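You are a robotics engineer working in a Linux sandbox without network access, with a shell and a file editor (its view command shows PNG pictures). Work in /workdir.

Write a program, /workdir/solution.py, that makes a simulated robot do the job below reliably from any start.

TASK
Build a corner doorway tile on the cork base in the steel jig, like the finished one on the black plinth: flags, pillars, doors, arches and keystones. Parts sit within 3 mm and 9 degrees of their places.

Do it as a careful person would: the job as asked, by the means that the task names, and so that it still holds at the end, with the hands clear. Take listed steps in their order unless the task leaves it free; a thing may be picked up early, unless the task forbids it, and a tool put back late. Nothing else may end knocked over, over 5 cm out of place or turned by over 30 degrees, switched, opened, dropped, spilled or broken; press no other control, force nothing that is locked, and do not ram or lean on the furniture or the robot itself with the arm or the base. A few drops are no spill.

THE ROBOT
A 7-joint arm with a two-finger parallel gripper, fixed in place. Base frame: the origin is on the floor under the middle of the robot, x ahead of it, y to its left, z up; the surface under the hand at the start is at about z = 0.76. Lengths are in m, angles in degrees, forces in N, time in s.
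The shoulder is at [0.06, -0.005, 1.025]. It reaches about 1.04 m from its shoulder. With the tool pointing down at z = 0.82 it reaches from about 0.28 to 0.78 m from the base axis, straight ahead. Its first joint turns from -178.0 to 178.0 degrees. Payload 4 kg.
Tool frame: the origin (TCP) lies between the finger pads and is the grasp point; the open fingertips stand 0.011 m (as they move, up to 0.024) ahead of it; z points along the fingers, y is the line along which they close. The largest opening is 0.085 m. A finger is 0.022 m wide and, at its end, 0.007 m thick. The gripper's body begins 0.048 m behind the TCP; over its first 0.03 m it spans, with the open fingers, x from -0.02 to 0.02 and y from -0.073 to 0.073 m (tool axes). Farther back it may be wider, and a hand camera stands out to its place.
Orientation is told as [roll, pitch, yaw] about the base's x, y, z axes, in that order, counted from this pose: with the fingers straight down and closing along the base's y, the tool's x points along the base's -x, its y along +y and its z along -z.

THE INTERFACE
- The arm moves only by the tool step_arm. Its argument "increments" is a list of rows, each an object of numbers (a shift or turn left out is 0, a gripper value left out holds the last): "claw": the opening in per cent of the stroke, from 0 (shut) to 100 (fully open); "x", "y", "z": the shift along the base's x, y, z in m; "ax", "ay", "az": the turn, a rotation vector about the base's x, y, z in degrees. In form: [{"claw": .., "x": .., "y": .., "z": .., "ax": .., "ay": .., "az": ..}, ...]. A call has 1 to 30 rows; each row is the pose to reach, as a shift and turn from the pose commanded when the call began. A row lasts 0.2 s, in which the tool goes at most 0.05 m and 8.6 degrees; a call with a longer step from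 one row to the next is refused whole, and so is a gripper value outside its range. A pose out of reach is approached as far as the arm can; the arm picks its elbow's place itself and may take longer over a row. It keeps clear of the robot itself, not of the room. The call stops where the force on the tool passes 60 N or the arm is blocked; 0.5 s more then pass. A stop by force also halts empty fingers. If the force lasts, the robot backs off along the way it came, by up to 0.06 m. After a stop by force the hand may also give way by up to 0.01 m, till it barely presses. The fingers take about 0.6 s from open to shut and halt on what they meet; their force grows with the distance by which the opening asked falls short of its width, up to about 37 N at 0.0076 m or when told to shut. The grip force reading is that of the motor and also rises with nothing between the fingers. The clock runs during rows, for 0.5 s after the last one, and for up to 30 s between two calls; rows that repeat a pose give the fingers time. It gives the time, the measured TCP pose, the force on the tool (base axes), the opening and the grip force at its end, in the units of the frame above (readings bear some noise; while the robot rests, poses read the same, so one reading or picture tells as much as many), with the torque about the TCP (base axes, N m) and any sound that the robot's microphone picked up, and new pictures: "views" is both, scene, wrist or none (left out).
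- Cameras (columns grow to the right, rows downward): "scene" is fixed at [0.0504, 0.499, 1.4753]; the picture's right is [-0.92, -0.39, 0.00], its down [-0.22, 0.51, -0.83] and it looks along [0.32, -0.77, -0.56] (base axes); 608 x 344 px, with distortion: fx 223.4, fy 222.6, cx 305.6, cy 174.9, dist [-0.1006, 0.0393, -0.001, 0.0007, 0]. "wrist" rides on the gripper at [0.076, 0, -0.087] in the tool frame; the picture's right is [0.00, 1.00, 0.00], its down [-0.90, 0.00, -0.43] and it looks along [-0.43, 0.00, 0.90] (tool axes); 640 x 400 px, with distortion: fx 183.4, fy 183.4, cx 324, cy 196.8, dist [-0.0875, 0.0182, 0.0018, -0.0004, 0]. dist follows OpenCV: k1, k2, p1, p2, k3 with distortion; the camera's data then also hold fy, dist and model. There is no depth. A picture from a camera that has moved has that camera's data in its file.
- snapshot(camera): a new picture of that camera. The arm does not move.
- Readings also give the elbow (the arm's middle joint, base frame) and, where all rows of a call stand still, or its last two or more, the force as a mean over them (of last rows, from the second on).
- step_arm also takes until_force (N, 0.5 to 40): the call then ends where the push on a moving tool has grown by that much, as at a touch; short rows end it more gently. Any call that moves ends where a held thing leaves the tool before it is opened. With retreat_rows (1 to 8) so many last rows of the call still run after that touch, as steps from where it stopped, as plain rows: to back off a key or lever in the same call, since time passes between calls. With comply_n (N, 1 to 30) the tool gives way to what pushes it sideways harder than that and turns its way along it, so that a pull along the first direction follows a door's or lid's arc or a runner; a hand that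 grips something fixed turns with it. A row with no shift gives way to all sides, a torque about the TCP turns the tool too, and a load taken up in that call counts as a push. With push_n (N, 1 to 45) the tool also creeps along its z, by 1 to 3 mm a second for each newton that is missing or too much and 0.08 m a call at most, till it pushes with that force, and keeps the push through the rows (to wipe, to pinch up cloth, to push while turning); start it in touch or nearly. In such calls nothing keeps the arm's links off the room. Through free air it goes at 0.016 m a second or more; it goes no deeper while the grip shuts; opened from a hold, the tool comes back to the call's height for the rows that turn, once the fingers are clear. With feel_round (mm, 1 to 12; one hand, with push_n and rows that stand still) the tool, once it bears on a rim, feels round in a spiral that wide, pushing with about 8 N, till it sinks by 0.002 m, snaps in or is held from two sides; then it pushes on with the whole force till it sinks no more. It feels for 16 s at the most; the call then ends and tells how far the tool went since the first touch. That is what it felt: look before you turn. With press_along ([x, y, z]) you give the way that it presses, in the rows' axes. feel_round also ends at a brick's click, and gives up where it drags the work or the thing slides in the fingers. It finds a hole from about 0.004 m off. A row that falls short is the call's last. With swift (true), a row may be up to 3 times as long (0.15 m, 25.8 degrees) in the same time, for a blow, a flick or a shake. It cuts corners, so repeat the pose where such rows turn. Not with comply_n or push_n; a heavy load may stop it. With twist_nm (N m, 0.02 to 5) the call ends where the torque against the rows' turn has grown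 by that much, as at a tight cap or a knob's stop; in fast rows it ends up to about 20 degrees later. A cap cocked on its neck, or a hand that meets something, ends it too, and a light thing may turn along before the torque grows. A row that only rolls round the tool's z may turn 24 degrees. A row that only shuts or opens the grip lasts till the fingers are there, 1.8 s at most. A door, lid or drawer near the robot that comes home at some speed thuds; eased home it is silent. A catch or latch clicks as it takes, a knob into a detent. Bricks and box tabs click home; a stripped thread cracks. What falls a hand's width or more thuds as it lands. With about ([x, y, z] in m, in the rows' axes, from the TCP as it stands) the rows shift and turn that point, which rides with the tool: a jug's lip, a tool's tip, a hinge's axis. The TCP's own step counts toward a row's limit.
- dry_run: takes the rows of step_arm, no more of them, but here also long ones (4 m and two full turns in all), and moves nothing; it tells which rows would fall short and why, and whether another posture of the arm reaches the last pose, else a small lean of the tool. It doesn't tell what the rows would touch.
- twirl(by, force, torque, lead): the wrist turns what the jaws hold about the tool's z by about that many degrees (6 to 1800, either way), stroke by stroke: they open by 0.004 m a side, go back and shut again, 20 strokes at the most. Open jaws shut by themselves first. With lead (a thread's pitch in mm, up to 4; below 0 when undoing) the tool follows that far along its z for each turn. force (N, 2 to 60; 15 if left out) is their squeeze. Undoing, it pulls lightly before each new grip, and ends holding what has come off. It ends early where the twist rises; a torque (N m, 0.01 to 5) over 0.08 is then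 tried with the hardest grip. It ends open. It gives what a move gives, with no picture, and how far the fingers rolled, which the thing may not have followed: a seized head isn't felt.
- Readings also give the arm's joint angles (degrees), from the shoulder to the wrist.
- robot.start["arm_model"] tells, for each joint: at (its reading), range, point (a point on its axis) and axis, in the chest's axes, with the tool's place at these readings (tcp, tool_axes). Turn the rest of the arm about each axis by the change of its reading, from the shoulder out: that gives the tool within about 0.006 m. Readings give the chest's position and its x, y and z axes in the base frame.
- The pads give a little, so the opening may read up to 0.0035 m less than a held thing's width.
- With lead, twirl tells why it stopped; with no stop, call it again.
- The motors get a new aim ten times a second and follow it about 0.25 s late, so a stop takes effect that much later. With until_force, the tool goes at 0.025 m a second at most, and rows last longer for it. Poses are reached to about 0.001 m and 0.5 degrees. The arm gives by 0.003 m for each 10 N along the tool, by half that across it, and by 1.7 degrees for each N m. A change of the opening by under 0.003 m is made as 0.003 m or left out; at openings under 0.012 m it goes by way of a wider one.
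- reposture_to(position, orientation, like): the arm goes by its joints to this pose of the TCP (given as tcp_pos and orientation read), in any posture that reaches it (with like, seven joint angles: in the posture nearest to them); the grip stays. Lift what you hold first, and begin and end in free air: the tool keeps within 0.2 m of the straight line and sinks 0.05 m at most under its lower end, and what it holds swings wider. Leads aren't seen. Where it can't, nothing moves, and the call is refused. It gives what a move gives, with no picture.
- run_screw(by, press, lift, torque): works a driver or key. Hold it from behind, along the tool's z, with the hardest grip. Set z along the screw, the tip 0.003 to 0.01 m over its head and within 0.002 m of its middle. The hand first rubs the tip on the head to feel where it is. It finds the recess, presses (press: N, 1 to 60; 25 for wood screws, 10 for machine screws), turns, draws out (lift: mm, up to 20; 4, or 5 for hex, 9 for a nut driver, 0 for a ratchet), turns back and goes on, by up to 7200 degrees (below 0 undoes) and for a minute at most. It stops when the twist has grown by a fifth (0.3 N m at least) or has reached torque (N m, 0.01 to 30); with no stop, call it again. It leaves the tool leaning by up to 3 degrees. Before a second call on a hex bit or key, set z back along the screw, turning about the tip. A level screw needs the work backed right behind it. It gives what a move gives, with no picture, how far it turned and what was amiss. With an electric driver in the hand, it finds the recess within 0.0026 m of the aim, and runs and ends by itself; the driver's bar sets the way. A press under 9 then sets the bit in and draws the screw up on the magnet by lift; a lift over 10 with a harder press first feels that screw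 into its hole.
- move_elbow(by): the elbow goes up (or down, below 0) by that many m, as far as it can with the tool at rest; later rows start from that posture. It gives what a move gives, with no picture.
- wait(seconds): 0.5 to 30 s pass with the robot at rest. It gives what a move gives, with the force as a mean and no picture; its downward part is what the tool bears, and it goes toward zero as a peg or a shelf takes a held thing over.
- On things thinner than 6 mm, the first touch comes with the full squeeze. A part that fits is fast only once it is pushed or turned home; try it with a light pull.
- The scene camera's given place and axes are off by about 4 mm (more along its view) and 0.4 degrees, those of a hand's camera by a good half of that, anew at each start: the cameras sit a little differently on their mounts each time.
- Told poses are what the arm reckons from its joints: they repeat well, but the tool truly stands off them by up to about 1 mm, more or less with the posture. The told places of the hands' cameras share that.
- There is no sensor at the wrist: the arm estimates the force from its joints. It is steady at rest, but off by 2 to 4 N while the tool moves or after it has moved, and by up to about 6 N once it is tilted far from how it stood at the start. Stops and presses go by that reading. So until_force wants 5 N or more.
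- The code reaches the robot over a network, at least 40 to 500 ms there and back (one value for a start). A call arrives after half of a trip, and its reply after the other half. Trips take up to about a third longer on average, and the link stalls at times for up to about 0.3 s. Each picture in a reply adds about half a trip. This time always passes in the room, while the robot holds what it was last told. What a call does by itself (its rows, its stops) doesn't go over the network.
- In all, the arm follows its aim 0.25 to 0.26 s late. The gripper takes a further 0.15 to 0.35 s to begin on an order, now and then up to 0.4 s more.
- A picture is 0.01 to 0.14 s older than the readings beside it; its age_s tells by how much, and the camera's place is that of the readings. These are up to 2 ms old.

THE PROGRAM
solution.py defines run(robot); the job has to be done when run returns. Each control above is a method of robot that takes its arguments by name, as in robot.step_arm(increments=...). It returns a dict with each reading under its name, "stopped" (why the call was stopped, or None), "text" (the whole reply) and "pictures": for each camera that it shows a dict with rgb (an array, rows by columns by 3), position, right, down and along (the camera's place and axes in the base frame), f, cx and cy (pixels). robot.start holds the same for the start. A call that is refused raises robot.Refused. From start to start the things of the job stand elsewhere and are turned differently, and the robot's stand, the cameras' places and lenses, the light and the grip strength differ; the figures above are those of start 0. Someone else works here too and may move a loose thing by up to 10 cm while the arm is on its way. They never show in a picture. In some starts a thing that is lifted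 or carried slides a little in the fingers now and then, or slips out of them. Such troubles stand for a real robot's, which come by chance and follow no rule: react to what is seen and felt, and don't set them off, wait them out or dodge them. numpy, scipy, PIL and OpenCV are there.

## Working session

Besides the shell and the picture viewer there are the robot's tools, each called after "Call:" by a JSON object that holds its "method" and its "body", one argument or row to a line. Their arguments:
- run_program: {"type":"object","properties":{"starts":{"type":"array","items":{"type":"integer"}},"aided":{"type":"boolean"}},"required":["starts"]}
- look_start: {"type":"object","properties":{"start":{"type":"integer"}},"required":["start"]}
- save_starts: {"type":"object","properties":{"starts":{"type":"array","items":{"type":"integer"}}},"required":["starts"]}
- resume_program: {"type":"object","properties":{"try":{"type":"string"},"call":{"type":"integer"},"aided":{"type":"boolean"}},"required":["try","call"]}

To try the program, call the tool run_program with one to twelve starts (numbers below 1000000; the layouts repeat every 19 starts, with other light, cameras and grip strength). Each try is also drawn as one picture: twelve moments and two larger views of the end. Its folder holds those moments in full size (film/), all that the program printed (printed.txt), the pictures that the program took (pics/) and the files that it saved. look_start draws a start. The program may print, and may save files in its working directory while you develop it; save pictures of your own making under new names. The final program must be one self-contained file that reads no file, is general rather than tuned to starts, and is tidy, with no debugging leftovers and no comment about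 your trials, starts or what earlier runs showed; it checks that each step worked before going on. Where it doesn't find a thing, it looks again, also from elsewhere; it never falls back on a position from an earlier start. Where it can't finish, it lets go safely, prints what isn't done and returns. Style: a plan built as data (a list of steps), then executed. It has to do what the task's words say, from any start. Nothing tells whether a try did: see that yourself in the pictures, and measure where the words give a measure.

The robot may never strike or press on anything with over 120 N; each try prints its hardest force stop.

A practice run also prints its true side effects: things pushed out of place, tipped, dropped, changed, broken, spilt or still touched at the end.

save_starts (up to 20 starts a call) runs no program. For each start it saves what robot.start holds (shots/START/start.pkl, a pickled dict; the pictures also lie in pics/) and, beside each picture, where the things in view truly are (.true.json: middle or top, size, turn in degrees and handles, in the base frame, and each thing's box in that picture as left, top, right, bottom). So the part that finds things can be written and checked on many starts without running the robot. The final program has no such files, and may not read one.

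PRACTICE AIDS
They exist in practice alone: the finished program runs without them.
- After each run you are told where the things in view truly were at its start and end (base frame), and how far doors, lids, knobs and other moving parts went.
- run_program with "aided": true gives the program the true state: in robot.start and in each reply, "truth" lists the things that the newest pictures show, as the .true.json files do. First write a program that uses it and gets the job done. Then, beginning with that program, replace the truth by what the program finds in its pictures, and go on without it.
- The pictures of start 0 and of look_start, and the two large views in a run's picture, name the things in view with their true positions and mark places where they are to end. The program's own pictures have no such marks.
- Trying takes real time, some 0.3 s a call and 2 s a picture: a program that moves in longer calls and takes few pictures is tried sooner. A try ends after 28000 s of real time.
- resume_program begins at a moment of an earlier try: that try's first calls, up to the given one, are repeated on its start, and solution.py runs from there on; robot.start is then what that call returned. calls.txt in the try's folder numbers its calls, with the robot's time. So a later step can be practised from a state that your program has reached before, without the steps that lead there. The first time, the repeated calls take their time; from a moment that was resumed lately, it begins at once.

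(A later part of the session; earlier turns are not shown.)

```bash
cd /workdir && cat src/b_shapes.py src/f_grasps.py
```

```text
# ---------------------------------------------------------------- the things
# Colours are (brightness, warmth), both counted in the brightness of the mat.

MAT, STONE, OCHRE, CREAM = (1.0, 0.0), (1.9, 0.27), (1.6, 1.3), (2.3, 0.65)
STEEL, BLACK, CORK, BEECH, OAK = (2.4, 0.37), (0.5, 0.1), (1.65, 1.15), (1.5, 0.93), (0.75, 0.17)


def box(x, y, z, colour=STONE):
    return np.array(list(itertools.product(x, y, z)), float), colour


def prism(outline, half_depth, colour=STONE):
    return np.array([(x, y, z) for x, z in outline for y in (-half_depth, half_depth)], float), colour


def slab(x, y):
    """A stretch of a flag, whose outer edges and corners are rounded."""
    rings = ((17.3, 0), (18.3, 1.2), (18.3, 6.4), (17.3, 7.6))
    whole = [rz(a) @ (half, side * (half - 3.5), z) for half, z in rings for a in (0, 90, 180, 270) for side in (-1, 1)]
    return np.unique(np.clip(whole, *zip(x, y, (0, 9))).round(3), axis=0), STONE


def peg(x, y, foot, top, colour=CREAM):
    rings = ((3.1, foot), (3.1, top - 3), (2.2, top))
    return np.array([(x + a * r, y + b * r, z) for r, z in rings for a in (-1, 1) for b in (-1, 1)]), colour


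def stud(x, y, foot, top):
    return np.array([(x, y, z) + rz(a) @ X * 2.9 for a in range(0, 360, 45) for z in (foot, top)]), STEEL


def around(*pieces):
    return [(corners @ rz(a).T, colour) for corners, colour in pieces for a in (0, 90, 180, 270)]


PIECES = {
    'plain flag': [slab((-19, 19), (-19, 19))],
    'holed flag': [slab((-19, -12.8), (-19, 19)), slab((-6.2, 19), (-19, 19)), slab((-12.8, -6.2), (-19, 6.2)), slab((-12.8, -6.2), (12.8, 19))],
    'pillar': [box((-9.2, 5.6), (-5.6, 9.2), (0, 75.2)), box((5.6, 9.2), (4.2, 9.2), (0, 75.2)),
               box((-9.2, -4.2), (-9.2, -5.6), (0, 75.2)), box((4.2, 9.2), (-9.2, -4.2), (0, 75.2))],
    'jamb': [box((-5.6, 9.2), (-9.2, 9.2), (0, 47.2)), box((-9.2, -5.6), (4.2, 9.2), (0, 47.2)),
             box((-9.2, -5.6), (-9.2, -4.2), (0, 47.2)), peg(0, 0, 47.2, 55.6)],
    'door': [box((-21.8, 21.8), (-2.8, 2.8), (0, 46.6), OAK),
             prism([(-19, 46.6), (19, 46.6), (13, 54.7), (5, 58.9), (-5, 58.9), (-13, 54.7)], 2.8, OAK)],
    'arch': [prism([(-26.5, 1.5), (-14.3, 12.3), (-17, 26.8), (-26.5, 26.8)], 9.2),
             prism([(-1.7, 12.3), (11.5, 0), (29.5, 0), (29.5, 26.8), (1, 26.8)], 9.2),
             box((-14.5, -1.5), (-9.2, 9.2), (12.3, 16)), box((-30, -26.5), (-2.9, 2.9), (0, 26.8))],
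    'keystone': [prism([(-5.7, 0), (5.7, 0), (8.4, 15.9), (-8.4, 15.9)], 10.2, OCHRE)],
    'holder': [box((-30, 30), (-17.3, 17.3), (0, 18.8), BEECH), box((-30, 30), (24.7, 43), (0, 18.8), BEECH),
               box((-30, 30), (-43, -24.7), (0, 18.8), BEECH), box((-29, 29), (-25, 25), (0, 5), BLACK)],
    'jig': [box((-59.9, 59.9), (-59.9, 59.9), (0, 6.4), STEEL), box((-38, 38), (-38, 38), (6.4, 12), CORK),
            *around(box((38, 49.8), (-13.8, 13.8), (6.4, 9.6), BLACK), stud(45, 0, 9.6, 10.9)),
            peg(-28.5, 28.5, 12, 33), peg(28.5, 28.5, 12, 33), peg(-28.5, -28.5, 12, 33), peg(19, -19, 12, 16.6)],
}
FLAGS = ('plain flag', 'holed flag')
# the heights at which a part may come to rest: the table, the jig's plate, the cork and the flags
FLOORS = (0, 6.4, 12, 21)


class Shape:
    """A solid made of convex pieces, with its stones' pattern where it has one."""

    def __init__(self, kind):
        self.pieces, sides, planes, colours, side_of = [], {}, [], [], []
        for corners, colour in PIECES[kind]:
            own = np.unique(ConvexHull(corners).equations.round(4) + 0.0, axis=0)
            self.pieces.append((corners, slice(len(planes), len(planes) + len(own))))
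            for plane in own:
                planes.append(plane)
                colours.append(colour)
                side_of.append(sides.setdefault((colour, *plane[:3].round()), len(sides)))
        self.planes, self.colours, self.side_of = np.array(planes), np.float32(colours), np.array(side_of)
        self.corners = np.vstack([corners for corners, _ in self.pieces])
        self.low, self.high = self.corners.min(0), self.corners.max(0)
        self.centre = (self.low + self.high) / 2
        self.radius = np.linalg.norm(self.corners - self.centre, axis=1).max()
        self.pattern, self.rests = None, [UP]
        if kind not in ('jig', 'holder'):
            counts = np.round(self.high - self.low).astype(int) + 1
            self.pitch = (self.high - self.low) / (counts - 1)
            grid = self.low + self.pitch * np.moveaxis(np.indices(counts), 0, -1)
            inside = self.outside_by(grid) < 0.5
            self.shell = inside & ~ndimage.binary_erosion(inside)
            self.skin = grid[self.shell]
            self.balance = grid[inside].mean(0)
            self.rests += [up for up in self.steady_faces() if angle_between(up, UP) > 5]

    def steady_faces(self):
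        """The directions that point up in each of the ways that the solid can lie."""
        for plane in np.unique(ConvexHull(self.corners).equations.round(3) + 0.0, axis=0):
            up = -unit(plane[:3])
            corners = (self.corners - self.balance) @ aligning(up, UP).T
            low = corners[:, 2].min()
            foot = ConvexHull(corners[corners[:, 2] < low + 0.2, :2])
            if foot.equations[:, 2].max() < 0.11 * low:
                yield up

    def outside_by(self, points):
        beyond = points @ self.planes[:, :3].T + self.planes[:, 3]
        return np.min([beyond[..., own].max(-1) for _, own in self.pieces], axis=0)

    def paint(self, colours):
        """Spread one colour for each point of the skin over a grid of half the pitch."""
        volume = np.zeros(self.shell.shape + (2,), np.float32)
        volume[self.shell] = colours
        volume = volume[tuple(ndimage.distance_transform_edt(~self.shell, return_distances=False, return_indices=True))]
        self.pattern = ndimage.zoom(volume, [(2 * n - 1) / n for n in self.shell.shape] + [1], order=1)

    def colour_at(self, points, faces):
        if self.pattern is None:
            return self.colours[faces]
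        cells = np.clip(np.rint(2 * (points - self.low) / self.pitch).astype(int), 0, np.array(self.pattern.shape[:3]) - 1)
        return self.pattern[tuple(cells.T)]


SHAPES = {kind: Shape(kind) for kind in PIECES}


class Body:
    def __init__(self, kind, pose):
        self.kind, self.shape, self.pose = kind, SHAPES[kind], pose

    @property
    def centre(self):
        return self.pose.apply(self.shape.centre)

    @property
    def corners(self):
        return self.pose.apply(self.shape.corners)

    @property
    def tilt(self):
        return angle_between(self.pose.R[:, 2], UP)

    @property
    def glow(self):
        """How much warm light falls on its sides from below: the holder throws that on a door that stands in it."""
        return 3.6 if self.kind == 'door' and abs(self.pose.p[2] - TABLE - 5) < 1 and self.tilt < 5 else 0.0

    def at(self, pose):
        return Body(self.kind, pose)


def lying(kind, R, place):
    """A body of this attitude on the table, its middle over a place."""
    shape = SHAPES[kind]
    return Body(kind, Pose(at_height(place[:2] - (R @ shape.centre)[:2], TABLE - (shape.corners @ R[2]).min()), R))


def tip_ahead(opening):
    """How far the fingertips stand ahead of the TCP."""
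    return math.sqrt(57.15 ** 2 - (opening / 2 - 5) ** 2) - 33.1


def hand_boxes(opening):
    """The hand as boxes in the tool's frame: fingers, linkage and palm, then body, socket, camera and wrist."""
    h, t = opening / 2, tip_ahead(opening)
    finger = [((-11, 11), (h, h + 7.5), (t - 20, t)), ((-12, 12), (h, h + 14), (t - 38, t - 20)),
              ((-19, 19), (min(h, 8), h + 32), (t - 62, t - 38))]
    rest = [((-20, 20), (-73, 73), (-95, t - 62)), ((-38, 38), (-46, 46), (-160, -78)), ((-60, -38), (-16, 16), (-120, -78)),
            ((38, 106), (-23, 23), (-135, -76)), ((-48, 100), (-48, 48), (-310, -150))]
    return finger + [(x, (-y[1], -y[0]), z) for x, y, z in finger] + rest


def box_points(spans, pitch):
    """Points all over the faces of a box."""
    axes = [np.linspace(a, b, 2 + int((b - a) / pitch)) for a, b in spans]
    grid = np.stack(np.meshgrid(*axes, indexing='ij'), -1)
    shell = np.ones(grid.shape[:3], bool)
    shell[1:-1, 1:-1, 1:-1] = False
    return grid[shell]


# ---------------------------------------------------------------- grasps and ways

class Grasp(namedtuple('Grasp', 'tool width slack')):
    """The tool's pose in a part's frame, the part's width there, and the room left beside each pad."""

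    @property
    def opening(self):
        return min(84.0, self.width + 2 * self.slack)


@functools.lru_cache(maxsize=None)
def hand_points(opening):
    return np.vstack([box_points(spans, 3 if spans[2][1] > -15 else 8) for spans in hand_boxes(opening)])


def way_in(tool):
    """The steepest way down on which the open jaws pass either side of a part."""
    return unit(tool.R[2, 1] * tool.R[:, 1] - UP)


class Terrain:
    """The heights that the hand has to stay above."""

    def __init__(self, chart, bodies, margin, leeway=0):
        self.chart = chart
        self.heights = ndimage.maximum_filter(chart.heights(bodies, leeway), 1 + 2 * round(margin / chart.CELL))

    def gap(self, points):
        return (points[:, 2] - self.heights[self.chart.cells(points)]).min()

    def admits(self, tool, grasp):
        points = np.vstack([tool.apply(hand_points(round(opening))) for opening in (grasp.width, grasp.opening)])
        return all(self.gap(points - back * way_in(tool)) > 0.5 for back in (0, 10, 20, 35))

    def route(self, start, goal, radius):
        """A track that keeps over bare table and away from its edge."""
        chart, every = self.chart, 4
        heights = self.heights - TABLE
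        lift = np.maximum(*(ndimage.maximum_filter(heights, round(2 * reach / chart.CELL))[::every, ::every] - free
                            for reach, free in ((radius, 0), (60, 50))))
        places = chart.places(*np.indices(heights.shape)[:, ::every, ::every])
        edge = chart.CELL * ndimage.distance_transform_edt(chart.table)[::every, ::every]
        out = np.linalg.norm((places - SHOULDER)[..., :2], axis=-1)
        toll = 1 + 3 * (lift > 0) + lift / 8 + np.maximum(0, 90 - edge) / 10 + np.maximum(0, np.abs(out - 500) - 160) / 8
        here, there = (tuple(index // every for index in chart.cells(point)) for point in (start, goal))
        steps = list(itertools.product((-1, 0, 1), repeat=2))
        cost = np.full(toll.shape, np.inf)
        cost[there] = 0
        for _ in range(2 * len(toll)):
            padded = np.pad(cost, 1, constant_values=np.inf)
            options = [np.roll(padded, (-a, -b), (0, 1))[1:-1, 1:-1] + toll * math.hypot(a, b) for a, b in steps]
            cost = np.min(options, axis=0)
        track = [start]
        while here != there:
            a, b = min((step for step in steps if any(step)), key=lambda step: options[steps.index(step)][here])
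            here = (here[0] + a, here[1] + b)
            track.append(places[here])
        track = ndimage.gaussian_filter1d(np.array(track), 1.5, axis=0, mode='nearest')
        return np.vstack([start, track[2:-2], goal])

    def passage(self, start, goal, track, points, margin):
        """Poses 5 mm apart along a track, each high enough for the points that ride with the tool."""
        run = np.r_[0, np.cumsum(np.linalg.norm(np.diff(track[:, :2], axis=0), axis=1) + 1e-6)]
        swing = max(abs(posture(start)[6] - posture(goal)[6]), length(turn_between(start.R, goal.R)))
        shares = np.linspace(0, 1, 2 + int(max(run[-1] / 5, swing / 2.2)))
        xs, ys = (np.interp(shares * run[-1], run, track[:, k]) for k in (0, 1))
        zs = start.p[2] + (goal.p[2] - start.p[2]) * shares
        poses = [blend(start, goal, share, place) for share, place in zip(shares, np.c_[xs, ys, zs])]
        needed = zs + [margin - self.gap(pose.apply(points)) for pose in poses]
        apart = np.abs(np.subtract.outer(*[np.arange(len(poses))] * 2))
        lifts = np.maximum((needed - 6 * np.maximum(apart - 3, 0)).max(1) - zs, 0)
        return [pose.shifted(lift * UP) for pose, lift in zip(poses, lifts)]


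def width_along(shape, axis):
    return float(np.ptp(shape.corners @ axis))


def alike(part):
    """The part, and the part turned about if it is then the same."""
    return [part, part.at(part.pose @ Pose(np.zeros(3), rz(180)))][:2 if part.kind in ('door', 'keystone') else 1]


def tool_for(tips, R, opening):
    """The tool's pose with the fingertips at a point; where it leans, the lower corner of the pads stays about as high."""
    return Pose(tips + max(0, 11 * abs(R[2, 0]) - 1) * UP + 7 * R[:, 2] * FLAT - tip_ahead(opening) * R[:, 2], R)


def seating_grasps(step, seat, middle, terrain):
    """The ways to hold a part over its seat, with their costs: fingers down, or leant where the seat is far off."""
    lift, options = UP * (18 - terrain.gap(seat.corners)), []

    def stretch(lean):
        elbow = posture((seat.pose @ tools[lean]).shifted(lift))[3]
        return max(0, 27 - elbow) / 10 + 9 * (elbow < 16) + abs(lean) / (4 if step.kind in FLAGS else 30)

    for yaw, half_turn in itertools.product(step.hand_yaws, (0, 180)):
        width = width_along(seat.shape, rz(yaw) @ Y)
        tools = {lean: tool_for(np.array(step.fingertips), facing(yaw + half_turn) @ ry(lean), width) for lean in range(-30, 31, 5)}
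        lean = min(tools, key=stretch)
        grasp = Grasp(tools[lean], width, 7)
        put = seat.pose @ grasp.tool
        cost = strain(put, put.shifted(lift)) + abs(lean) / 20 - put.R[:, 0] @ (middle - put.p) / 100
        if cost < math.inf:
            options.append((cost + 5 * (not terrain.admits(put.shifted(30 * UP), grasp)), grasp, posture(put)[6]))
    return options


def straight_to_seat(part, seating, terrain, slack, failed):
    """The best of the seating grasps that the arm can make where an upright part stands."""
    options = []
    for body, (cost, grasp, wrist) in itertools.product(alike(part), seating):
        grasp, take = grasp._replace(slack=slack), body.pose @ grasp.tool
        cost += strain(take, take.shifted(50 * UP)) + abs(posture(take)[6] - wrist) / 600
        if cost < math.inf and is_new(take, failed) and terrain.admits(take, grasp):
            options.append((cost, body, grasp))
    return min(options, key=lambda option: option[0])[1:] if options else None


def is_new(tool, failed):
    return all(length(tool.p - other.p) > 5 or length(turn_between(tool.R, other.R)) > 15 for other in failed)


@functools.lru_cache(maxsize=None)
def grip_patch(kind, index):
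    """Points midway between the jaws, one for each square millimetre on which both bear."""
    shape, axis = SHAPES[kind], np.eye(3)[index]
    along = shape.skin @ axis
    near, far = (shape.skin[side] * (1 - axis) for side in (along < along.min() + 0.6, along > along.max() - 0.6))
    return near[cKDTree(far).query(near)[0] < 0.8] + axis * shape.centre


@functools.lru_cache(maxsize=32)
def turning_grasps(kind, top, slack):
    """Ways to take a part that lies with a direction on top: like grasps with a side to come up, cheapest first."""
    shape, below, options = SHAPES[kind], -np.array(top), []
    for index, closing in enumerate(np.eye(3)):
        if abs(below @ closing) > 0.7:
            continue
        width, patch = width_along(shape, closing), grip_patch(kind, index)
        down = unit(below - closing * (below @ closing))
        across = np.cross(closing, down)
        for lean, sign in itertools.product(np.radians(range(-60, 61, 10)), (1, -1)):
            z = down * math.cos(lean) + across * math.sin(lean)
            R = np.column_stack([np.cross(sign * closing, z), sign * closing, z])
            floor = ((shape.corners - shape.centre) @ down).max() - 11 * abs(math.sin(lean))
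            tips = np.array([shape.centre + aside * across + (floor - above) * down
                             for aside in range(-36, 37, 3) for above in (1.2, 2.5, 4, 6, 8, 11, 15, 20, 26, 33, 41, 50)])
            x, depth = (np.subtract.outer(tips @ axis, patch @ axis) for axis in (R[:, 0], z))
            bears = (np.abs(x) < 11) & (depth > 0.5) & (depth < 30)
            area = bears.sum(1) + 1e-3
            lever = np.linalg.norm(bears @ patch / area[:, None] - shape.balance, axis=1)
            fine = (area > 8) & (tips @ z - (shape.corners @ z).min() < 48)
            places = tips - tip_ahead(width) * z
            for up in shape.rests:
                slants = np.array([angle_between(z, below), angle_between(z, -up)])
                room = places @ up + (hand_points(round(width)) @ (R.T @ up)).min() - (shape.corners @ up).min()
                cost = 5 * quarters(up) + 6 / np.sqrt(area) + lever / 40 + ((slants / 75) ** 2).sum() + 0.3 / np.maximum(room, 0.1)
                usable = [k for k in np.argsort(cost) if fine[k] and room[k] > 1]
                if usable and slants.max() < 73:
                    options.append((cost[usable[0]], [Grasp(Pose(places[k], R), width, slack) for k in usable[:40]], up))
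    return [option[1:] for option in sorted(options, key=lambda option: option[0])]


def quarters(up):
    """How many quarter turns a part with this side up is from upright."""
    return round(angle_between(up, UP) / 90)


def ways_to_take(part, terrain, slack, failed, most_strain=2):
    """The turning grasps that the arm can make where a part lies, each with its side to come up."""
    for grasps, up in turning_grasps(part.kind, tuple(part.pose.R[2].round(4)), slack):
        tools = [part.pose @ grasp.tool for grasp in grasps]
        if strain(tools[0], tools[0].shifted(60 * UP)) < most_strain:
            fitting = (grasp for grasp, tool in zip(grasps, tools) if is_new(tool, failed) and terrain.admits(tool, grasp))
            yield from ((grasp, up) for grasp in itertools.islice(fitting, 1))


def leads_on(part, seating, terrain):
    """Whether a part that lay so could go to its seat, or be turned a quarter nearer to upright."""
    if part.tilt < 0.1:
        return bool(straight_to_seat(part, seating, terrain, 7, []))
    nearer = itertools.takewhile(lambda way: quarters(way[1]) < quarters(part.pose.R[2]), ways_to_take(part, terrain, 7, []))
    return any(angle_between(grasp.tool.R[:, 2], -up) < 63 for grasp, up in nearer)


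def way_to_drag(part, terrain, reach=40):
    """Where to set the shut fingertips on a part, and which way to draw it so that it comes out into the open."""
    hand, (foot, top) = hand_points(0), np.sort(part.corners[:, 2])[[0, -1]]
    core = part.centre + (part.corners - part.centre) * [0.6, 0.6, 1]
    room = terrain.chart.CELL * ndimage.distance_transform_edt((terrain.heights < foot + 12) & terrain.chart.table)
    options = []
    for bearing, lean, roll, ahead in itertools.product(range(0, 360, 15), (0, 15, 30, 45), range(0, 360, 30), (0, 5)):
        way = rz(bearing) @ X
        R = turn(lean * np.cross(UP, way)) @ facing(bearing + roll)
        points, pull = hand @ R.T, reach * way
        tips = points[hand[:, 2] > hand[:, 2].max() - 0.1]
        tool = Pose(at_height(part.centre + ahead * way, top) - tips[tips[:, 2] < tips[:, 2].min() + 0.5].mean(0), R)
        if all(terrain.gap(tool.p + points + share * pull) > 3 and terrain.gap(core + share * pull) > -2 for share in (0, 0.3, 0.6, 1)):
            openness = min(room[terrain.chart.cells(part.centre + pull)], 60)
            options.append((strain(tool, tool.shifted(pull + 80 * UP)) + lean / 15 + ahead / 5 - openness / 10, tool, pull))
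    cost, tool, pull = min(options, key=lambda option: option[0], default=(math.inf, None, None))
    if cost == math.inf:
        raise Stuck(f'the {part.kind} lies where the fingers cannot get at it')
    return tool, pull
```

```bash
cd /workdir && cat src/c_vision.py src/d_search.py; cut -c1-150 src/y_patterns.py | head -20; cut -c1-150 src/y_patterns.py | tail -12
```

```text
# ---------------------------------------------------------------- pictures and model fitting

def blur(image, sigma):
    return cv2.GaussianBlur(image, (0, 0), sigma, borderType=cv2.BORDER_REPLICATE)


def grow(mask, by):
    return cv2.dilate(mask.astype(np.uint8), cv2.getStructuringElement(cv2.MORPH_ELLIPSE, (2 * by + 1,) * 2)) > 0


def features(colour):
    """Log brightness and warmth per brightness, each scaled to its usual scatter."""
    bright = colour[..., 0] + 0.25
    warm = colour[..., 1] / bright
    return np.dstack([np.log(bright) / 0.09, warm / (1 + 2.5 * np.abs(warm)) / 0.025])


class Camera:
    """The hand camera: its told mount, the error of that mount, and its blur in pixels."""
    mount = Pose(np.array([75.7, 0, -86.9]), ry(-25.5) @ rz(90))

    def __init__(self):
        self.error, self.blur = np.zeros(6), 0.8


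def told_pose(data):
    axes = np.column_stack([data['right'], data['down'], data['along']])
    return Pose(1000 * np.array(data['position']), Rotation.from_matrix(axes).as_matrix())


class Picture:
    def __init__(self, data, camera, opening):
        self.data, self.camera, self.told = data, camera, told_pose(data)
        self.tool = self.told @ camera.mount.inverse()
        rgb = data['rgb'].astype(np.float32)
        self.free = np.ones(rgb.shape[:2], np.uint8)
        for spans in hand_boxes(opening)[:7]:
            outline = cv2.convexHull(np.int32(self.project(self.tool.apply(box_points(spans, 12)))))
            cv2.fillConvexPoly(self.free, outline, 0)
        self.free = cv2.erode(self.free, np.ones((3, 3), np.uint8), borderValue=0)
        glare = (rgb.min(2) > 225) & (rgb.max(2) > 252)
        rgb /= self.mat_colour(rgb)
        bright = rgb.mean(2)
        green = blur(rgb[..., 1] - 1.2 * bright, 1.0) > 0.03
        self.colour = np.dstack([bright, np.select([glare, green], [bright * STEEL[1] / STEEL[0], -0.4 * bright], rgb[..., 0] - rgb[..., 2])])

    def mat_colour(self, rgb):
        pixels = blur(rgb, 1.5)[::3, ::3][self.free[::3, ::3] > 0] + 0.5
        coolness = pixels[:, 2] / pixels[:, 0]
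        mat = np.median(pixels[coolness >= np.percentile(coolness, 75)], axis=0)
        for _ in range(3):
            ratio = pixels / mat
            bright = ratio.mean(1, keepdims=True)
            like = (np.abs(bright[:, 0] - 1) < 0.35) & (np.abs(ratio / bright - 1).max(1) < 0.05)
            if like.any():
                mat = np.median(pixels[like], axis=0)
        return mat

    @property
    def pose(self):
        return self.told @ Pose(self.camera.error[:3], Rotation.from_rotvec(self.camera.error[3:]).as_matrix())

    def project(self, points):
        q = self.pose.inverse().apply(points)
        z = np.maximum(q[..., 2], 1e-3)
        x, y = q[..., 0] / z, q[..., 1] / z
        k1, k2, p1, p2, k3 = self.data['dist']
        r = x * x + y * y
        g = 1 + r * (k1 + r * (k2 + r * k3))
        u = self.data['cx'] + self.data['f'] * (x * g + 2 * p1 * x * y + p2 * (r + 2 * x * x))
        v = self.data['cy'] + self.data['fy'] * (y * g + p1 * (r + 2 * y * y) + 2 * p2 * x * y)
        return np.clip(np.stack([u, v], -1), -3000, 3000).astype(np.float32)

    def sample(self, image, pixels, how=cv2.INTER_LINEAR):
        return cv2.remap(image, pixels, None, how)

    def shows(self, points):
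        """The share of these points that lies in the picture and clear of the hand."""
        return self.sample(self.free, self.project(points[None]), cv2.INTER_NEAREST).mean()


Layer = namedtuple('Layer', 'near colour side')


class Crop:
    """A picture resampled as if its camera looked straight at a point, with the known things drawn to match."""

    def __init__(self, picture, centre, radius, step, others=()):
        eye = picture.pose
        along = unit(centre - eye.p)
        right = unit(np.cross(eye.R[:, 1], along))
        self.frame = Pose(eye.p, np.column_stack([right, np.cross(along, right), along]))
        depth = length(centre - eye.p)
        self.step, self.focal = step, depth / step
        self.half = int(radius / math.sqrt(max(0.3, 1 - (radius / depth) ** 2)) / step) + 1
        self.slopes = np.arange(-self.half, self.half + 1, dtype=np.float32) / np.float32(self.focal)
        self.rays = np.stack(np.broadcast_arrays(self.slopes, self.slopes[:, None], np.float32(1)), -1)
        pixels = picture.project(self.frame.apply(self.rays * depth))
        zoom = max(0.05, math.sqrt(abs(np.linalg.det(pixels[self.half:, self.half:][[0, 1], [1, 0]] - pixels[self.half, self.half]))))
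        smoothing = max(0.01, 0.45 * math.sqrt(max(0, zoom ** 2 - 1)))
        self.blur = math.hypot(picture.camera.blur, smoothing) / zoom
        self.seen = np.maximum(picture.sample(blur(picture.colour, smoothing) if smoothing > 0.3 else picture.colour, pixels), np.float32([0, -9]))
        self.valid = picture.sample(picture.free, pixels, cv2.INTER_NEAREST) > 0
        size = self.valid.shape
        layer = Layer(np.zeros(size, np.float32), np.full(size + (2,), MAT, np.float32), np.zeros(size, int))
        self.behind = self.draw(layer, others)

    def project(self, points):
        q = self.frame.inverse().apply(points)
        return q[..., :2] / np.maximum(q[..., 2:], 1.0) * self.focal + self.half

    def draw(self, base, bodies):
        """Cast the crop's rays at bodies, over what is drawn already; near is the inverse depth."""
        near, colour, side = base.near.copy(), base.colour.copy(), base.side.copy()
        for body in bodies:
            shape, pose = body.shape, self.frame.inverse() @ body.pose
            middle = pose.apply(shape.centre)
            if length(middle[:2]) - 1.5 * shape.radius > 1.42 * self.slopes[-1] * middle[2]:
                continue
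            normals = shape.planes[:, :3] @ pose.R.T
            offsets = normals @ pose.p - shape.planes[:, 3]
            planes = np.float32(normals / np.where(offsets == 0, 1e-6, offsets)[:, None])
            face = np.full(near.shape, -1)
            for corners, own in shape.pieces:
                q = pose.apply(corners)
                outline = q[:, :2] / np.maximum(q[:, 2:], 1.0) * self.focal + self.half
                (x0, y0), (x1, y1) = np.maximum(outline.min(0), 0).astype(int), np.maximum(outline.max(0) + 1, 0).astype(int)
                front, (a, b, c) = offsets[own] < 0, planes[own].T[..., None, None]
                hits = a * self.slopes[x0:x1] + (b * self.slopes[y0:y1, None] + c)
                if hits.size and front.any():
                    entries = hits[front]
                    entry = entries.min(0)
                    met = entry > np.maximum(hits[~front].max(0), near[y0:y1, x0:x1])
                    near[y0:y1, x0:x1][met] = entry[met]
                    face[y0:y1, x0:x1][met] = own.start + np.flatnonzero(front)[entries[:, met].argmin(0)]
            met = face >= 0
            faces = face[met]
            points = pose.inverse().apply(self.rays[met] / near[met][:, None])
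            height = np.maximum(points @ body.pose.R[2] + body.pose.p[2] - TABLE, 0)
            aside = 1 - (shape.planes[:, :3] @ body.pose.R[2])[faces]
            shade = np.maximum(0.25, 1 - aside * (0.34 + 0.25 * np.exp(-height / 7)))
            colour[met] = shape.colour_at(points, faces) * np.c_[shade, shade * (1 + body.glow * aside * np.exp(-height / 45))]
            side[met] = side.max() + 1 + shape.side_of[faces]
        return Layer(near, colour, side)

    def expected(self, layer, softness=0.0):
        """The layer as this camera would show it, each side lit as brightly as it is seen."""
        sides, weight, prior = layer.side.ravel(), self.valid.ravel(), 12 / self.step ** 2
        gains = ((np.bincount(sides, weight * self.seen[..., 0].ravel()) + prior)
                 / (np.bincount(sides, weight * blur(layer.colour[..., 0], self.blur).ravel()) + prior))
        lit = layer.colour * np.float32(np.clip(gains, 0.5, 1.6))[layer.side][..., None]
        return features(blur(lit, math.hypot(self.blur, softness / self.step)))

    def misfit(self, expected, softness=0.0):
        """Seen minus expected, with most of the broad shading taken out."""
        seen = blur(self.seen, softness / self.step) if softness else self.seen
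        rest = (features(seen) - expected) * self.valid[..., None]
        return (rest - np.float32([0.85, 0.4]) * blur(rest, 3.5 / self.step)) * self.valid[..., None]

    def pull(self, bodies, about, softness):
        """Normal equations for the twist about a point that makes bodies fit this crop better."""
        layer = self.draw(self.behind, bodies)
        own = layer.near > self.behind.near
        zone = grow(own, math.ceil((1.0 + 1.5 * softness) / self.step)) & self.valid
        zone &= cv2.dilate(layer.near * own, np.ones((2 * math.ceil((1.0 + 1.5 * softness) / self.step) + 1,) * 2)) > 0.97 * layer.near
        if not zone.any():
            return np.zeros((6, 6)), np.zeros(6)
        expected = self.expected(layer, softness)
        rest = self.misfit(expected, softness)[zone]
        size = 2 * math.ceil((1.0 + 1.5 * softness) / self.step) + 1
        near = np.where(own, layer.near, cv2.dilate(layer.near * own, np.ones((size, size))))[zone]
        gx, gy = (cv2.Sobel(expected, -1, *order, ksize=1, scale=0.5)[zone] for order in ((1, 0), (0, 1)))
        rays = self.rays[zone]
        shift = np.stack([-gx, -gy, gx * rays[:, :1] + gy * rays[:, 1:2]], -1) * (self.focal * near)[:, None, None] @ self.frame.R.T
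        arms = self.frame.apply(rays / near[:, None]) - about
        slope = np.concatenate([shift, np.cross(arms[:, None], shift)], -1).reshape(-1, 6)
        weighted = slope.T * (self.step ** 2 / (1 + (rest.ravel() / 2) ** 2))
        return weighted @ slope, weighted @ rest.ravel()

    def costs(self, bodies):
        """The misfit round the bodies without them and with them."""
        layer = self.draw(self.behind, bodies)
        zone = grow(layer.near > self.behind.near, math.ceil(3 / self.step)) & self.valid
        return np.array([np.log1p((self.misfit(self.expected(drawn))[zone] / 2) ** 2).sum()
                         for drawn in (self.behind, layer)]) * self.step ** 2


ON_TABLE = np.eye(6)[:, [0, 1, 5]]
LEVEL = np.eye(6)[:, [0, 1, 2, 5]]
ANY_WAY = np.eye(6)


class Fit(namedtuple('Fit', 'bodies gain quality')):
    """gain is the misfit that the bodies take away, quality its share of all the misfit round them."""

    @property
    def body(self):
        return self.bodies[0]


def fit(bodies, crops, freedom, softnesses):
    """Move bodies, as one, to where they best explain the crops."""
    if not crops:
        return Fit(bodies, 0.0, 0.0)
    lever = np.array([1, 1, 1] + [bodies[0].shape.radius] * 3)
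    for softness in softnesses:
        about = bodies[0].centre
        H, b = map(sum, zip(*(crop.pull(bodies, about, softness) for crop in crops)))
        twist = freedom @ np.linalg.solve(freedom.T @ (H + np.diag(2.0 * lever ** 2)) @ freedom, freedom.T @ b) * 1.3
        twist /= max(1, length(twist * lever) / (1 + 2 * softness))
        bodies = [body.at(body.pose.twisted(twist, about)) for body in bodies]
    without, within = sum(crop.costs(bodies) for crop in crops)
    return Fit(bodies, without - within, (without - within) / (without + 1))


def calibrate(camera, jig, pictures):
    """Find the error of the camera's mount, its blur and the jig's place together."""
    prior = np.diag([1 / 2.0 ** 2] * 3 + [1 / 0.004 ** 2] * 3 + [0] * 3) * 400
    for step, softness in [(2.0, 4), (2.0, 3), (2.0, 2), (2.0, 2), (1.5, 1), (1.0, 1), (1.0, 0), (0.7, 0), (0.7, 0), (0.7, 0)]:
        H, b = prior.copy(), -prior @ np.r_[camera.error, 0, 0, 0]
        for picture in pictures:
            own_H, own_b = Crop(picture, jig.centre, 95, step).pull([jig], jig.centre, softness)
            eye, arm = picture.pose, jig.centre - picture.pose.p
            effect = np.c_[-np.block([[eye.R, np.cross(eye.R.T, arm).T], [np.zeros((3, 3)), eye.R]]), ON_TABLE]
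            H, b = H + effect.T @ own_H @ effect, b + effect.T @ own_b
        change = np.linalg.solve(H, b) * 1.2
        camera.error = camera.error + change[:6]
        jig = jig.at(jig.pose.twisted(ON_TABLE @ change[6:], jig.centre))
        if softness == 0 and step == 1.0:
            misfits = {}
            for camera.blur in np.arange(0.5, 1.9, 0.15):
                misfits[camera.blur] = sum(Crop(picture, jig.centre, 95, 1.0).costs([jig])[1] for picture in pictures[:2])
            camera.blur = min(misfits, key=misfits.get)
    return jig


# ---------------------------------------------------------------- finding things

def nearest_views(pictures, point, count=4):
    around_point = point + 15 * np.vstack([np.eye(3), -np.eye(3)])
    showing = [picture for picture in pictures if picture.shows(around_point) > 0.8]
    return sorted(showing, key=lambda picture: length(picture.pose.p - point))[:count]


def refine(body, views, others, freedom, softnesses=(2, 1, 1, 0.5, 0, 0), step=0.8):
    return fit([body], [Crop(view, body.centre, body.shape.radius + 12, step, others) for view in views], freedom, softnesses)


def resting(kind, place, rests, every=15):
    return [lying(kind, rz(yaw) @ aligning(up, UP), place) for up in rests for yaw in range(0, 360, every)]


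def quarter_turned(body, kind):
    """A part of some kind in the place of a body, in each attitude that is steady and about whole quarter turns from the body's."""
    floor = min(FLOORS, key=lambda height: abs(body.corners[:, 2].min() - TABLE - height))
    for R, up in itertools.product(body.pose.R @ Rotation.create_group('O').as_matrix(), SHAPES[kind].rests):
        if angle_between(R[2], up) < 25:
            turned = lying(kind, aligning(R @ up, UP) @ R, body.centre)
            yield turned.at(turned.pose.shifted(floor * UP))


def tumbled(kind, centre, every=20):
    """A body in attitudes spread evenly over all that there are."""
    count = int(41250 / every ** 2)
    ups = [ry(math.degrees(math.acos(1 - (2 * k + 1) / count))) @ rz(137.5 * k) for k in range(count)]
    return [Body(kind, Pose(centre - rz(yaw) @ R @ SHAPES[kind].centre, rz(yaw) @ R)) for R in ups for yaw in range(0, 360, every)]


def shifts_within(reach, pitch, heights=(0,)):
    steps = np.arange(-reach, reach + 0.1, pitch)
    return np.array(list(itertools.product(steps, steps, heights)))


def match(guesses, shifts, pictures, others, step):
    """Slide a drawing of each guess over the pictures; give the guesses at their best shifts, best first."""
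    centre = np.mean([guess.centre for guess in guesses], axis=0)
    size = max(guess.shape.radius + length(guess.centre - centre) for guess in guesses) + 3 * step
    reach = np.linalg.norm(shifts, axis=1).max()
    costs = np.zeros((2, len(guesses), len(shifts)), np.float32)
    for picture in pictures:
        crop, stencil = Crop(picture, centre, size + reach, step, others), Crop(picture, centre, size, step)
        plain = features(blur(crop.behind.colour, crop.blur + 0.5))
        seen = features(blur(crop.seen, 0.5))
        seen, plain = np.where(crop.valid[..., None], seen, plain) * TRUST, plain * TRUST
        energy, unexplained = (seen ** 2).sum(2), ((seen - plain) ** 2).sum(2)
        places = (crop.project(centre + shifts) - stencil.half).T[::-1]
        for k, guess in enumerate(guesses):
            layer = stencil.draw(stencil.behind, [guess])
            own, ring = layer.near > 0, grow(layer.near > 0, 2)
            drawn = features(blur(layer.colour, crop.blur + 0.5)) * TRUST * own[..., None]
            inside, outside = np.float32(own), np.float32(ring & ~own)
            rim, body = (cv2.matchTemplate(unexplained, mask, cv2.TM_CCORR) for mask in (outside, inside))
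            left = cv2.matchTemplate(energy, inside, cv2.TM_CCORR) - 2 * cv2.matchTemplate(seen, drawn, cv2.TM_CCORR) + (drawn ** 2).sum()
            for row, cost in enumerate((left + rim, body + rim)):
                costs[row, k] += ndimage.map_coordinates(cost, places, order=1, mode='nearest')
    shares = (costs[0] + 1) / (costs[1] + 1)
    return [(guesses[k].at(guesses[k].pose.shifted(shifts[shares[k].argmin()])), shares[k].min()) for k in np.argsort(shares.min(1))]


TRUST = np.float32([0.6, 1.0])


def identify(guesses, shifts, views, others, freedom, keep=6):
    """The best fit that comes of the few most promising of many guesses."""
    chosen = []
    for guess, share in match(guesses, shifts, views[:3], others, 1.6):
        if share > 0.75 or len(chosen) == keep:
            break
        if all(guess.kind != other.kind or length(turn_between(guess.pose.R, other.pose.R)) > 35 for other in chosen):
            chosen.append(guess)
    rough = sorted((refine(guess, views[:3], others, freedom, (3, 2, 1, 1), 1.3) for guess in chosen), key=merit, reverse=True)
    fine = [refine(found.body, views, others, freedom, (1, 0.5, 0, 0)) for found in rough[:1 + keep // 3]]
    return max(fine, key=merit, default=Fit(guesses[:1], 0.0, 0.0))


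def merit(found):
    return found.quality * abs(found.gain) ** 0.25


def as_held(part, pivot, down, picture, others):
    """The part where it is seen to have slid or pivoted between the pads; only a clear change counts."""
    axis, flag = picture.tool.R[:, 1], part.kind in FLAGS
    freedom = np.array([np.r_[down, 0, 0, 0], np.r_[np.cross(axis, part.centre - pivot), axis]]).T
    guesses = [part.at(part.pose.twisted(np.r_[0, 0, 0, angle * axis], pivot)) for angle in np.radians(range(-24, 25, 3))]
    likely = [guess for guess, _ in match(guesses, np.outer(np.arange(-3, 12 if flag else 24), down), [picture], others, 1.0)[:4]]
    crops = [Crop(picture, part.centre + 8 * down, part.shape.radius + 18, 0.5, others)]
    still = fit([part], crops, freedom, ())

    def benefit(found):
        change = length(found.body.centre - part.centre) / 300 + length(turn_between(part.pose.R, found.body.pose.R)) / 300
        return min(found.quality - still.quality, (found.gain - still.gain) / (abs(found.gain) + 100)) - change

    best = max((fit([start], crops, freedom, (1.5, 1, 0.5, 0, 0, 0)) for start in [part] + likely), key=benefit)
    return best.body if benefit(best) > (0.07 if flag else 0.035) else part


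def beyond(now, before):
    """How far features lie outside all that another picture shows at and next to each pixel."""
    kernel = np.ones((3, 3))
    return np.linalg.norm(np.maximum(0, np.maximum(now - cv2.dilate(before, kernel), cv2.erode(before, kernel) - now)), axis=2)


Blob = namedtuple('Blob', 'centre size places')


class Chart:
    """The table from above: where it ends, and how high the things on it stand that have no model."""
    CELL, SIZE, LEVELS, TALLEST = 2.0, 600, np.arange(3.0, 130, 6), 128

    def __init__(self, centre, pictures):
        self.origin = centre[:2] - self.CELL * self.SIZE / 2
        votes = np.zeros((2, self.SIZE, self.SIZE))
        for picture in pictures:
            crop, bare, _ = self.read(picture, [])
            votes += [self.warp(crop, bare, 0), self.warp(crop, crop.valid, 0)]
        labels, _ = ndimage.label(~grow(votes[0] < np.maximum(2, 0.8 * votes[1]), 3))
        sizes = np.bincount(labels.ravel())[1:]
        mat = self.places(*np.nonzero(np.isin(labels, 1 + np.flatnonzero(sizes > 0.1 * sizes.max()))))
        self.table = grow(self.cover(mat), 3)
        self.unseen = ~grow(self.cover(np.vstack([mat, SHOULDER])), 3)
        self.clear, self.odd = np.zeros((2, len(self.LEVELS), self.SIZE, self.SIZE), np.uint8)
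        self.clutter = np.float32(self.TALLEST * self.table)
        self.first_views, self.first_known = [], []

    def cells(self, points):
        """Row and column indices under points."""
        cells = np.clip(np.rint((points[..., :2] - self.origin) / self.CELL).astype(int), 0, self.SIZE - 1)
        return cells[..., 1], cells[..., 0]

    def places(self, rows, columns):
        return np.stack([self.origin[0] + self.CELL * columns, self.origin[1] + self.CELL * rows, TABLE + 0.0 * rows], -1)

    def cover(self, points):
        outline = cv2.convexHull(np.int32(np.rint((points[:, :2] - self.origin) / self.CELL)))
        return cv2.fillConvexPoly(np.zeros((self.SIZE, self.SIZE), np.uint8), outline, 1) > 0

    def warp(self, crop, image, height, flags=cv2.WARP_INVERSE_MAP):
        """What a crop that looks straight down shows behind each cell at a height."""
        a, b, c = crop.project(self.places(np.array([0, 0, 1]), np.array([0, 1, 0])) + height * UP)
        size = (self.SIZE, self.SIZE) if flags else crop.valid.shape
        warped = cv2.warpAffine(np.float32(image), np.column_stack([b - a, c - a, a]), size, flags=flags)
        return warped > 0 if image.dtype == bool else warped

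    @staticmethod
    def read(picture, known):
        """A view straight down, where it shows bare mat, and where something that isn't known."""
        height = picture.pose.p[2] - TABLE
        crop = Crop(picture, at_height(picture.pose.p, TABLE), 0.84 * height, height / 170, known)
        bright, warm = np.moveaxis(blur(crop.seen, 0.8), -1, 0)
        bare = (np.abs(warm) < 0.03 + 0.045 * bright) & (bright < 1.6) & (bright > 0.35)
        unknown = crop.valid & ~grow(crop.behind.near > 0, 3)
        return crop, bare & unknown, ~bare & unknown

    def carve(self, pictures, known):
        """Whatever no picture looks through to the bare mat may be solid; what is out of view stays as it was."""
        self.clear[:] = self.odd[:] = 0
        views = np.zeros_like(self.clear[0])
        for picture in pictures:
            crop, bare, strange = self.read(picture, known)
            on_table = self.warp(crop, ~grow(~self.table, 2), 0, flags=0)
            bare = ~grow(~bare, 1) & on_table
            views += self.warp(crop, crop.valid, self.LEVELS[0])
            for k, height in enumerate(self.LEVELS):
                self.clear[k] += self.warp(crop, bare, height)
                self.odd[k] += self.warp(crop, strange & on_table, height)
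        solid = np.logical_and.accumulate(self.clear == 0)
        occupied = ndimage.binary_opening(solid[0] & (self.odd[0] >= 2), iterations=2) | (solid[0] & (views < 2) & (self.clutter > 0))
        self.clutter = np.float32(occupied * np.minimum(solid.sum(0) * 6 + 3, np.where(self.clutter > 0, self.clutter, self.TALLEST)))

    def blobs(self):
        solid = ((self.odd[1:4] >= 2) & (self.odd[1:4] >= 4 * np.int16(self.clear[1:4]))).any(0) & self.table
        labels, _ = ndimage.label(ndimage.binary_opening(solid, iterations=2))
        for k, box in enumerate(ndimage.find_objects(labels), 1):
            rows, columns = np.nonzero(labels[box] == k)
            places = self.places(rows + box[0].start, columns + box[1].start)
            centre, size, _ = cv2.minAreaRect(np.float32(places[:, :2]))
            yield Blob(at_height(centre, TABLE), np.sort(size), places)

    def novelty(self, picture, first, known):
        """A view straight down, and how far it is from both the known bodies and the first view from there."""
        crop, _, strange = self.read(picture, known)
        now = features(blur(crop.seen, 0.7))
        novelty = np.where(crop.behind.near > 0, beyond(now, crop.expected(crop.behind, 0.7 * crop.step)), 3 * strange)
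        old = self.read(first, self.first_known)[0]
        change = beyond(now, features(blur(old.seen, 0.7)))
        vacated = (old.behind.near > 0) & (crop.behind.near == 0)
        return crop, blur(np.float32(np.minimum(np.minimum(novelty, 3), np.where(vacated, 3, change))), 1.0)

    def is_old(self, found):
        """Whether a find is only something that lay there from the first."""
        views = nearest_views(self.first_views, found.body.centre)
        return refine(found.body, views, self.first_known, ON_TABLE, ()).quality > max(0.2, found.quality - 0.25)

    def suspects(self, pictures, known):
        """The places where most views show something new, the plainest first."""
        levels = self.LEVELS[:18]
        total, count = np.zeros((2, len(levels), self.SIZE, self.SIZE), np.float32)
        for picture, first in zip(pictures, self.first_views):
            crop, novelty = self.novelty(picture, first, known)
            for k, height in enumerate(levels):
                open_view = self.warp(crop, crop.valid & (crop.behind.near * (crop.frame.p[2] - TABLE - height) < 1), height)
                total[k] += self.warp(crop, novelty, height) * open_view
                count[k] += open_view
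        top = ndimage.maximum_filter(self.heights(known, 0) - TABLE, 7)
        scores = total / (count + 0.7) * (levels[:, None, None] < top + 16) * self.table
        score = blur(scores.max(0), 1.5)
        places = []
        while len(places) < 6 and score.max() > 0.5:
            peak = np.unravel_index(score.argmax(), score.shape)
            labels, _ = ndimage.label(score > 0.6 * score[peak])
            rows, columns = np.nonzero(labels == labels[peak])
            near = np.hypot(rows - peak[0], columns - peak[1]) < 70 / self.CELL
            rows, columns = rows[near], columns[near]
            profile = scores[:, rows, columns].sum(1)
            places.append((score[rows, columns].sum(), self.places(rows, columns).mean(0) + UP * np.average(levels, weights=profile ** 4)))
            score[grow(self.cover(self.places(rows, columns)), 4)] = 0
        return [place for _, place in sorted(places, key=lambda weighed: -weighed[0])]

    def heights(self, bodies, leeway):
        """How high each cell is built up with these bodies; carving overrates the clutter, low things most, so it gets some leeway."""
        clutter = self.clutter - np.float32(np.where(self.clutter < 60, leeway, min(leeway, 10)))
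        heights = np.where(self.unseen, np.float32(160), np.maximum(clutter, 0)) + TABLE
        for body in bodies:
            for corners, _ in body.shape.pieces:
                corners = body.pose.apply(corners)
                np.maximum(heights, corners[:, 2].max(), out=heights, where=self.cover(corners))
        return heights


def plan_size(kind):
    return np.sort(np.ptp(SHAPES[kind].corners[:, :2], axis=0))


def tiles(places, pitch):
    """The middles of the squares that these places fill."""
    _, tile, counts = np.unique(np.floor((places - places.min(0)) / pitch), axis=0, return_inverse=True, return_counts=True)
    return [places[tile == k].mean(0) for k in np.flatnonzero(counts > 12)]


# ---------------------------------------------------------------- the look of the parts
# The stones, joints and planks of each part: one palette index for each point of its skin, packed.

PATTERNED = ('plain flag', 'holed flag', 'pillar', 'jamb', 'door', 'arch')
PALETTE = np.float32([
    (0.40, 0.05), (0.51, 0.12), (0.54, 0.07), (0.59, 0.14), (0.65, 0.17), (0.67, 0.09), (0.79, 0.18), (0.82, 0.10),
    (0.96, 0.12), (1.13, 0.14), (1.27, 0.35), (1.31, 0.17), (1.47, 0.19), (1.65, 0.22), (1.74, 0.41), (1.82, 0.24),
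    (2.03, 0.26), (2.37, 0.36), (0.59, 0.36), (0.94, 0.52), (1.16, 0.95), (1.30, 0.64), (1.44, 1.18), (1.83, 1.44)])
PATTERNS = """
LRx4!F+o`-Q&~vkJ8J+f_4ojP|Nq^90D%BtEPN|#9=<)DzF!{O9{?S&0SWAPXM5fE!Oy(<soMq^Dj3si>yFdgwy|dHde;<Ip6of<pzXZuyFKrBir2E+vIth*
jo!`OaJgGsvfGDUZ1=Br?_Tk8yN&mBz3+CN-+kwxecPkV%Xf4mu;u7!kP!qELQOyoJrIzDQ_`AwNMr_{P?8Fs$})z4XeB)&5QHRUGNup`CZYt>2{S1G1ye*q
396s!X{vsZ14W-J?LLIN4HHmM-SM)Kp=m+n3W!|%E`wX1q%<iRPk(*jbx3P(d)=Jtg;_lLd1)JXp0avsr>Pj8t{+%K(_7rnFx~MG(HT#<J>}hGw7he--Ozjr
s^9?KhGGE%23eNta^!$wz;2XAIJa)6yRIdB=dg$N`=nZa_u6|0TFdTk^3PTtdQ>*uE=7}p1NphFVE?VGuRo)>=tT$)mb0O72&@ewPY}cq<&hDZCB;mdiJK8a
ZzB~V>dduEymgHPp1SBzqHQ2hE)~YcnpTtq=rVVjvH?o8e?k3v{`%LL2ezt+`lrUAk`jY809vZll%GWVuAg;bq@1Q8rFg7K1`oQf>c0H`eBQgibOyEt(sTjG
zdRp14%joIf|6`DV}Ovsq6#35G>s@i7zr;Pzf5jhT$pu-)&3^9&VO9^*9<m!ENqHX$p(heZ`IQgqE*GqL`q9tCa~(*L&;^Yz3VyKGR+XVa5ETb)}jj%e!qTj
2DwFS3ugrvVtXz4=A&JH98JSbuAwBNISjD8nZ15+(YVt}RS1>As;QL&nn;4tPUgiI`&VtegmxcB-u4@+>OO{$(mCVnr%yPyY9x=Mf|Lo5ZkfTmu>r_$r(Suz
@91TXfD2D2N0sLqymYB7l(CgUH+DK*!mw;ut<<|jX;|B2?pN4_V1;Q7Pj2qA;^k(La|JS@_oNebhUmPY@5VuR&8d~RnVHa~qhvj$iK|xE?JE5Cl}GC(E_$6y
@L+tC3tzOFOe*=+-r$pxnrBiH)O3Oi9iBUUxoFoOmuu>_-hFQUK}+M)^ap_}<MHt79PY@6$(oG$da{(vRs{6n2}CV(of(~M!ApYm1+)+%?G}~iipaE2Uwq5N
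>Fn;GiQ{d5fhYgP+>uTcBoa8z+Q0
"""


def paint_parts():
    colours = PALETTE[np.frombuffer(bz2.decompress(base64.b85decode(''.join(PATTERNS.split()))), np.uint8)]
    ends = np.cumsum([len(SHAPES[kind].skin) for kind in PATTERNED])
    for kind, own in zip(PATTERNED, np.split(colours, ends)):
        SHAPES[kind].paint(own)


paint_parts()
```

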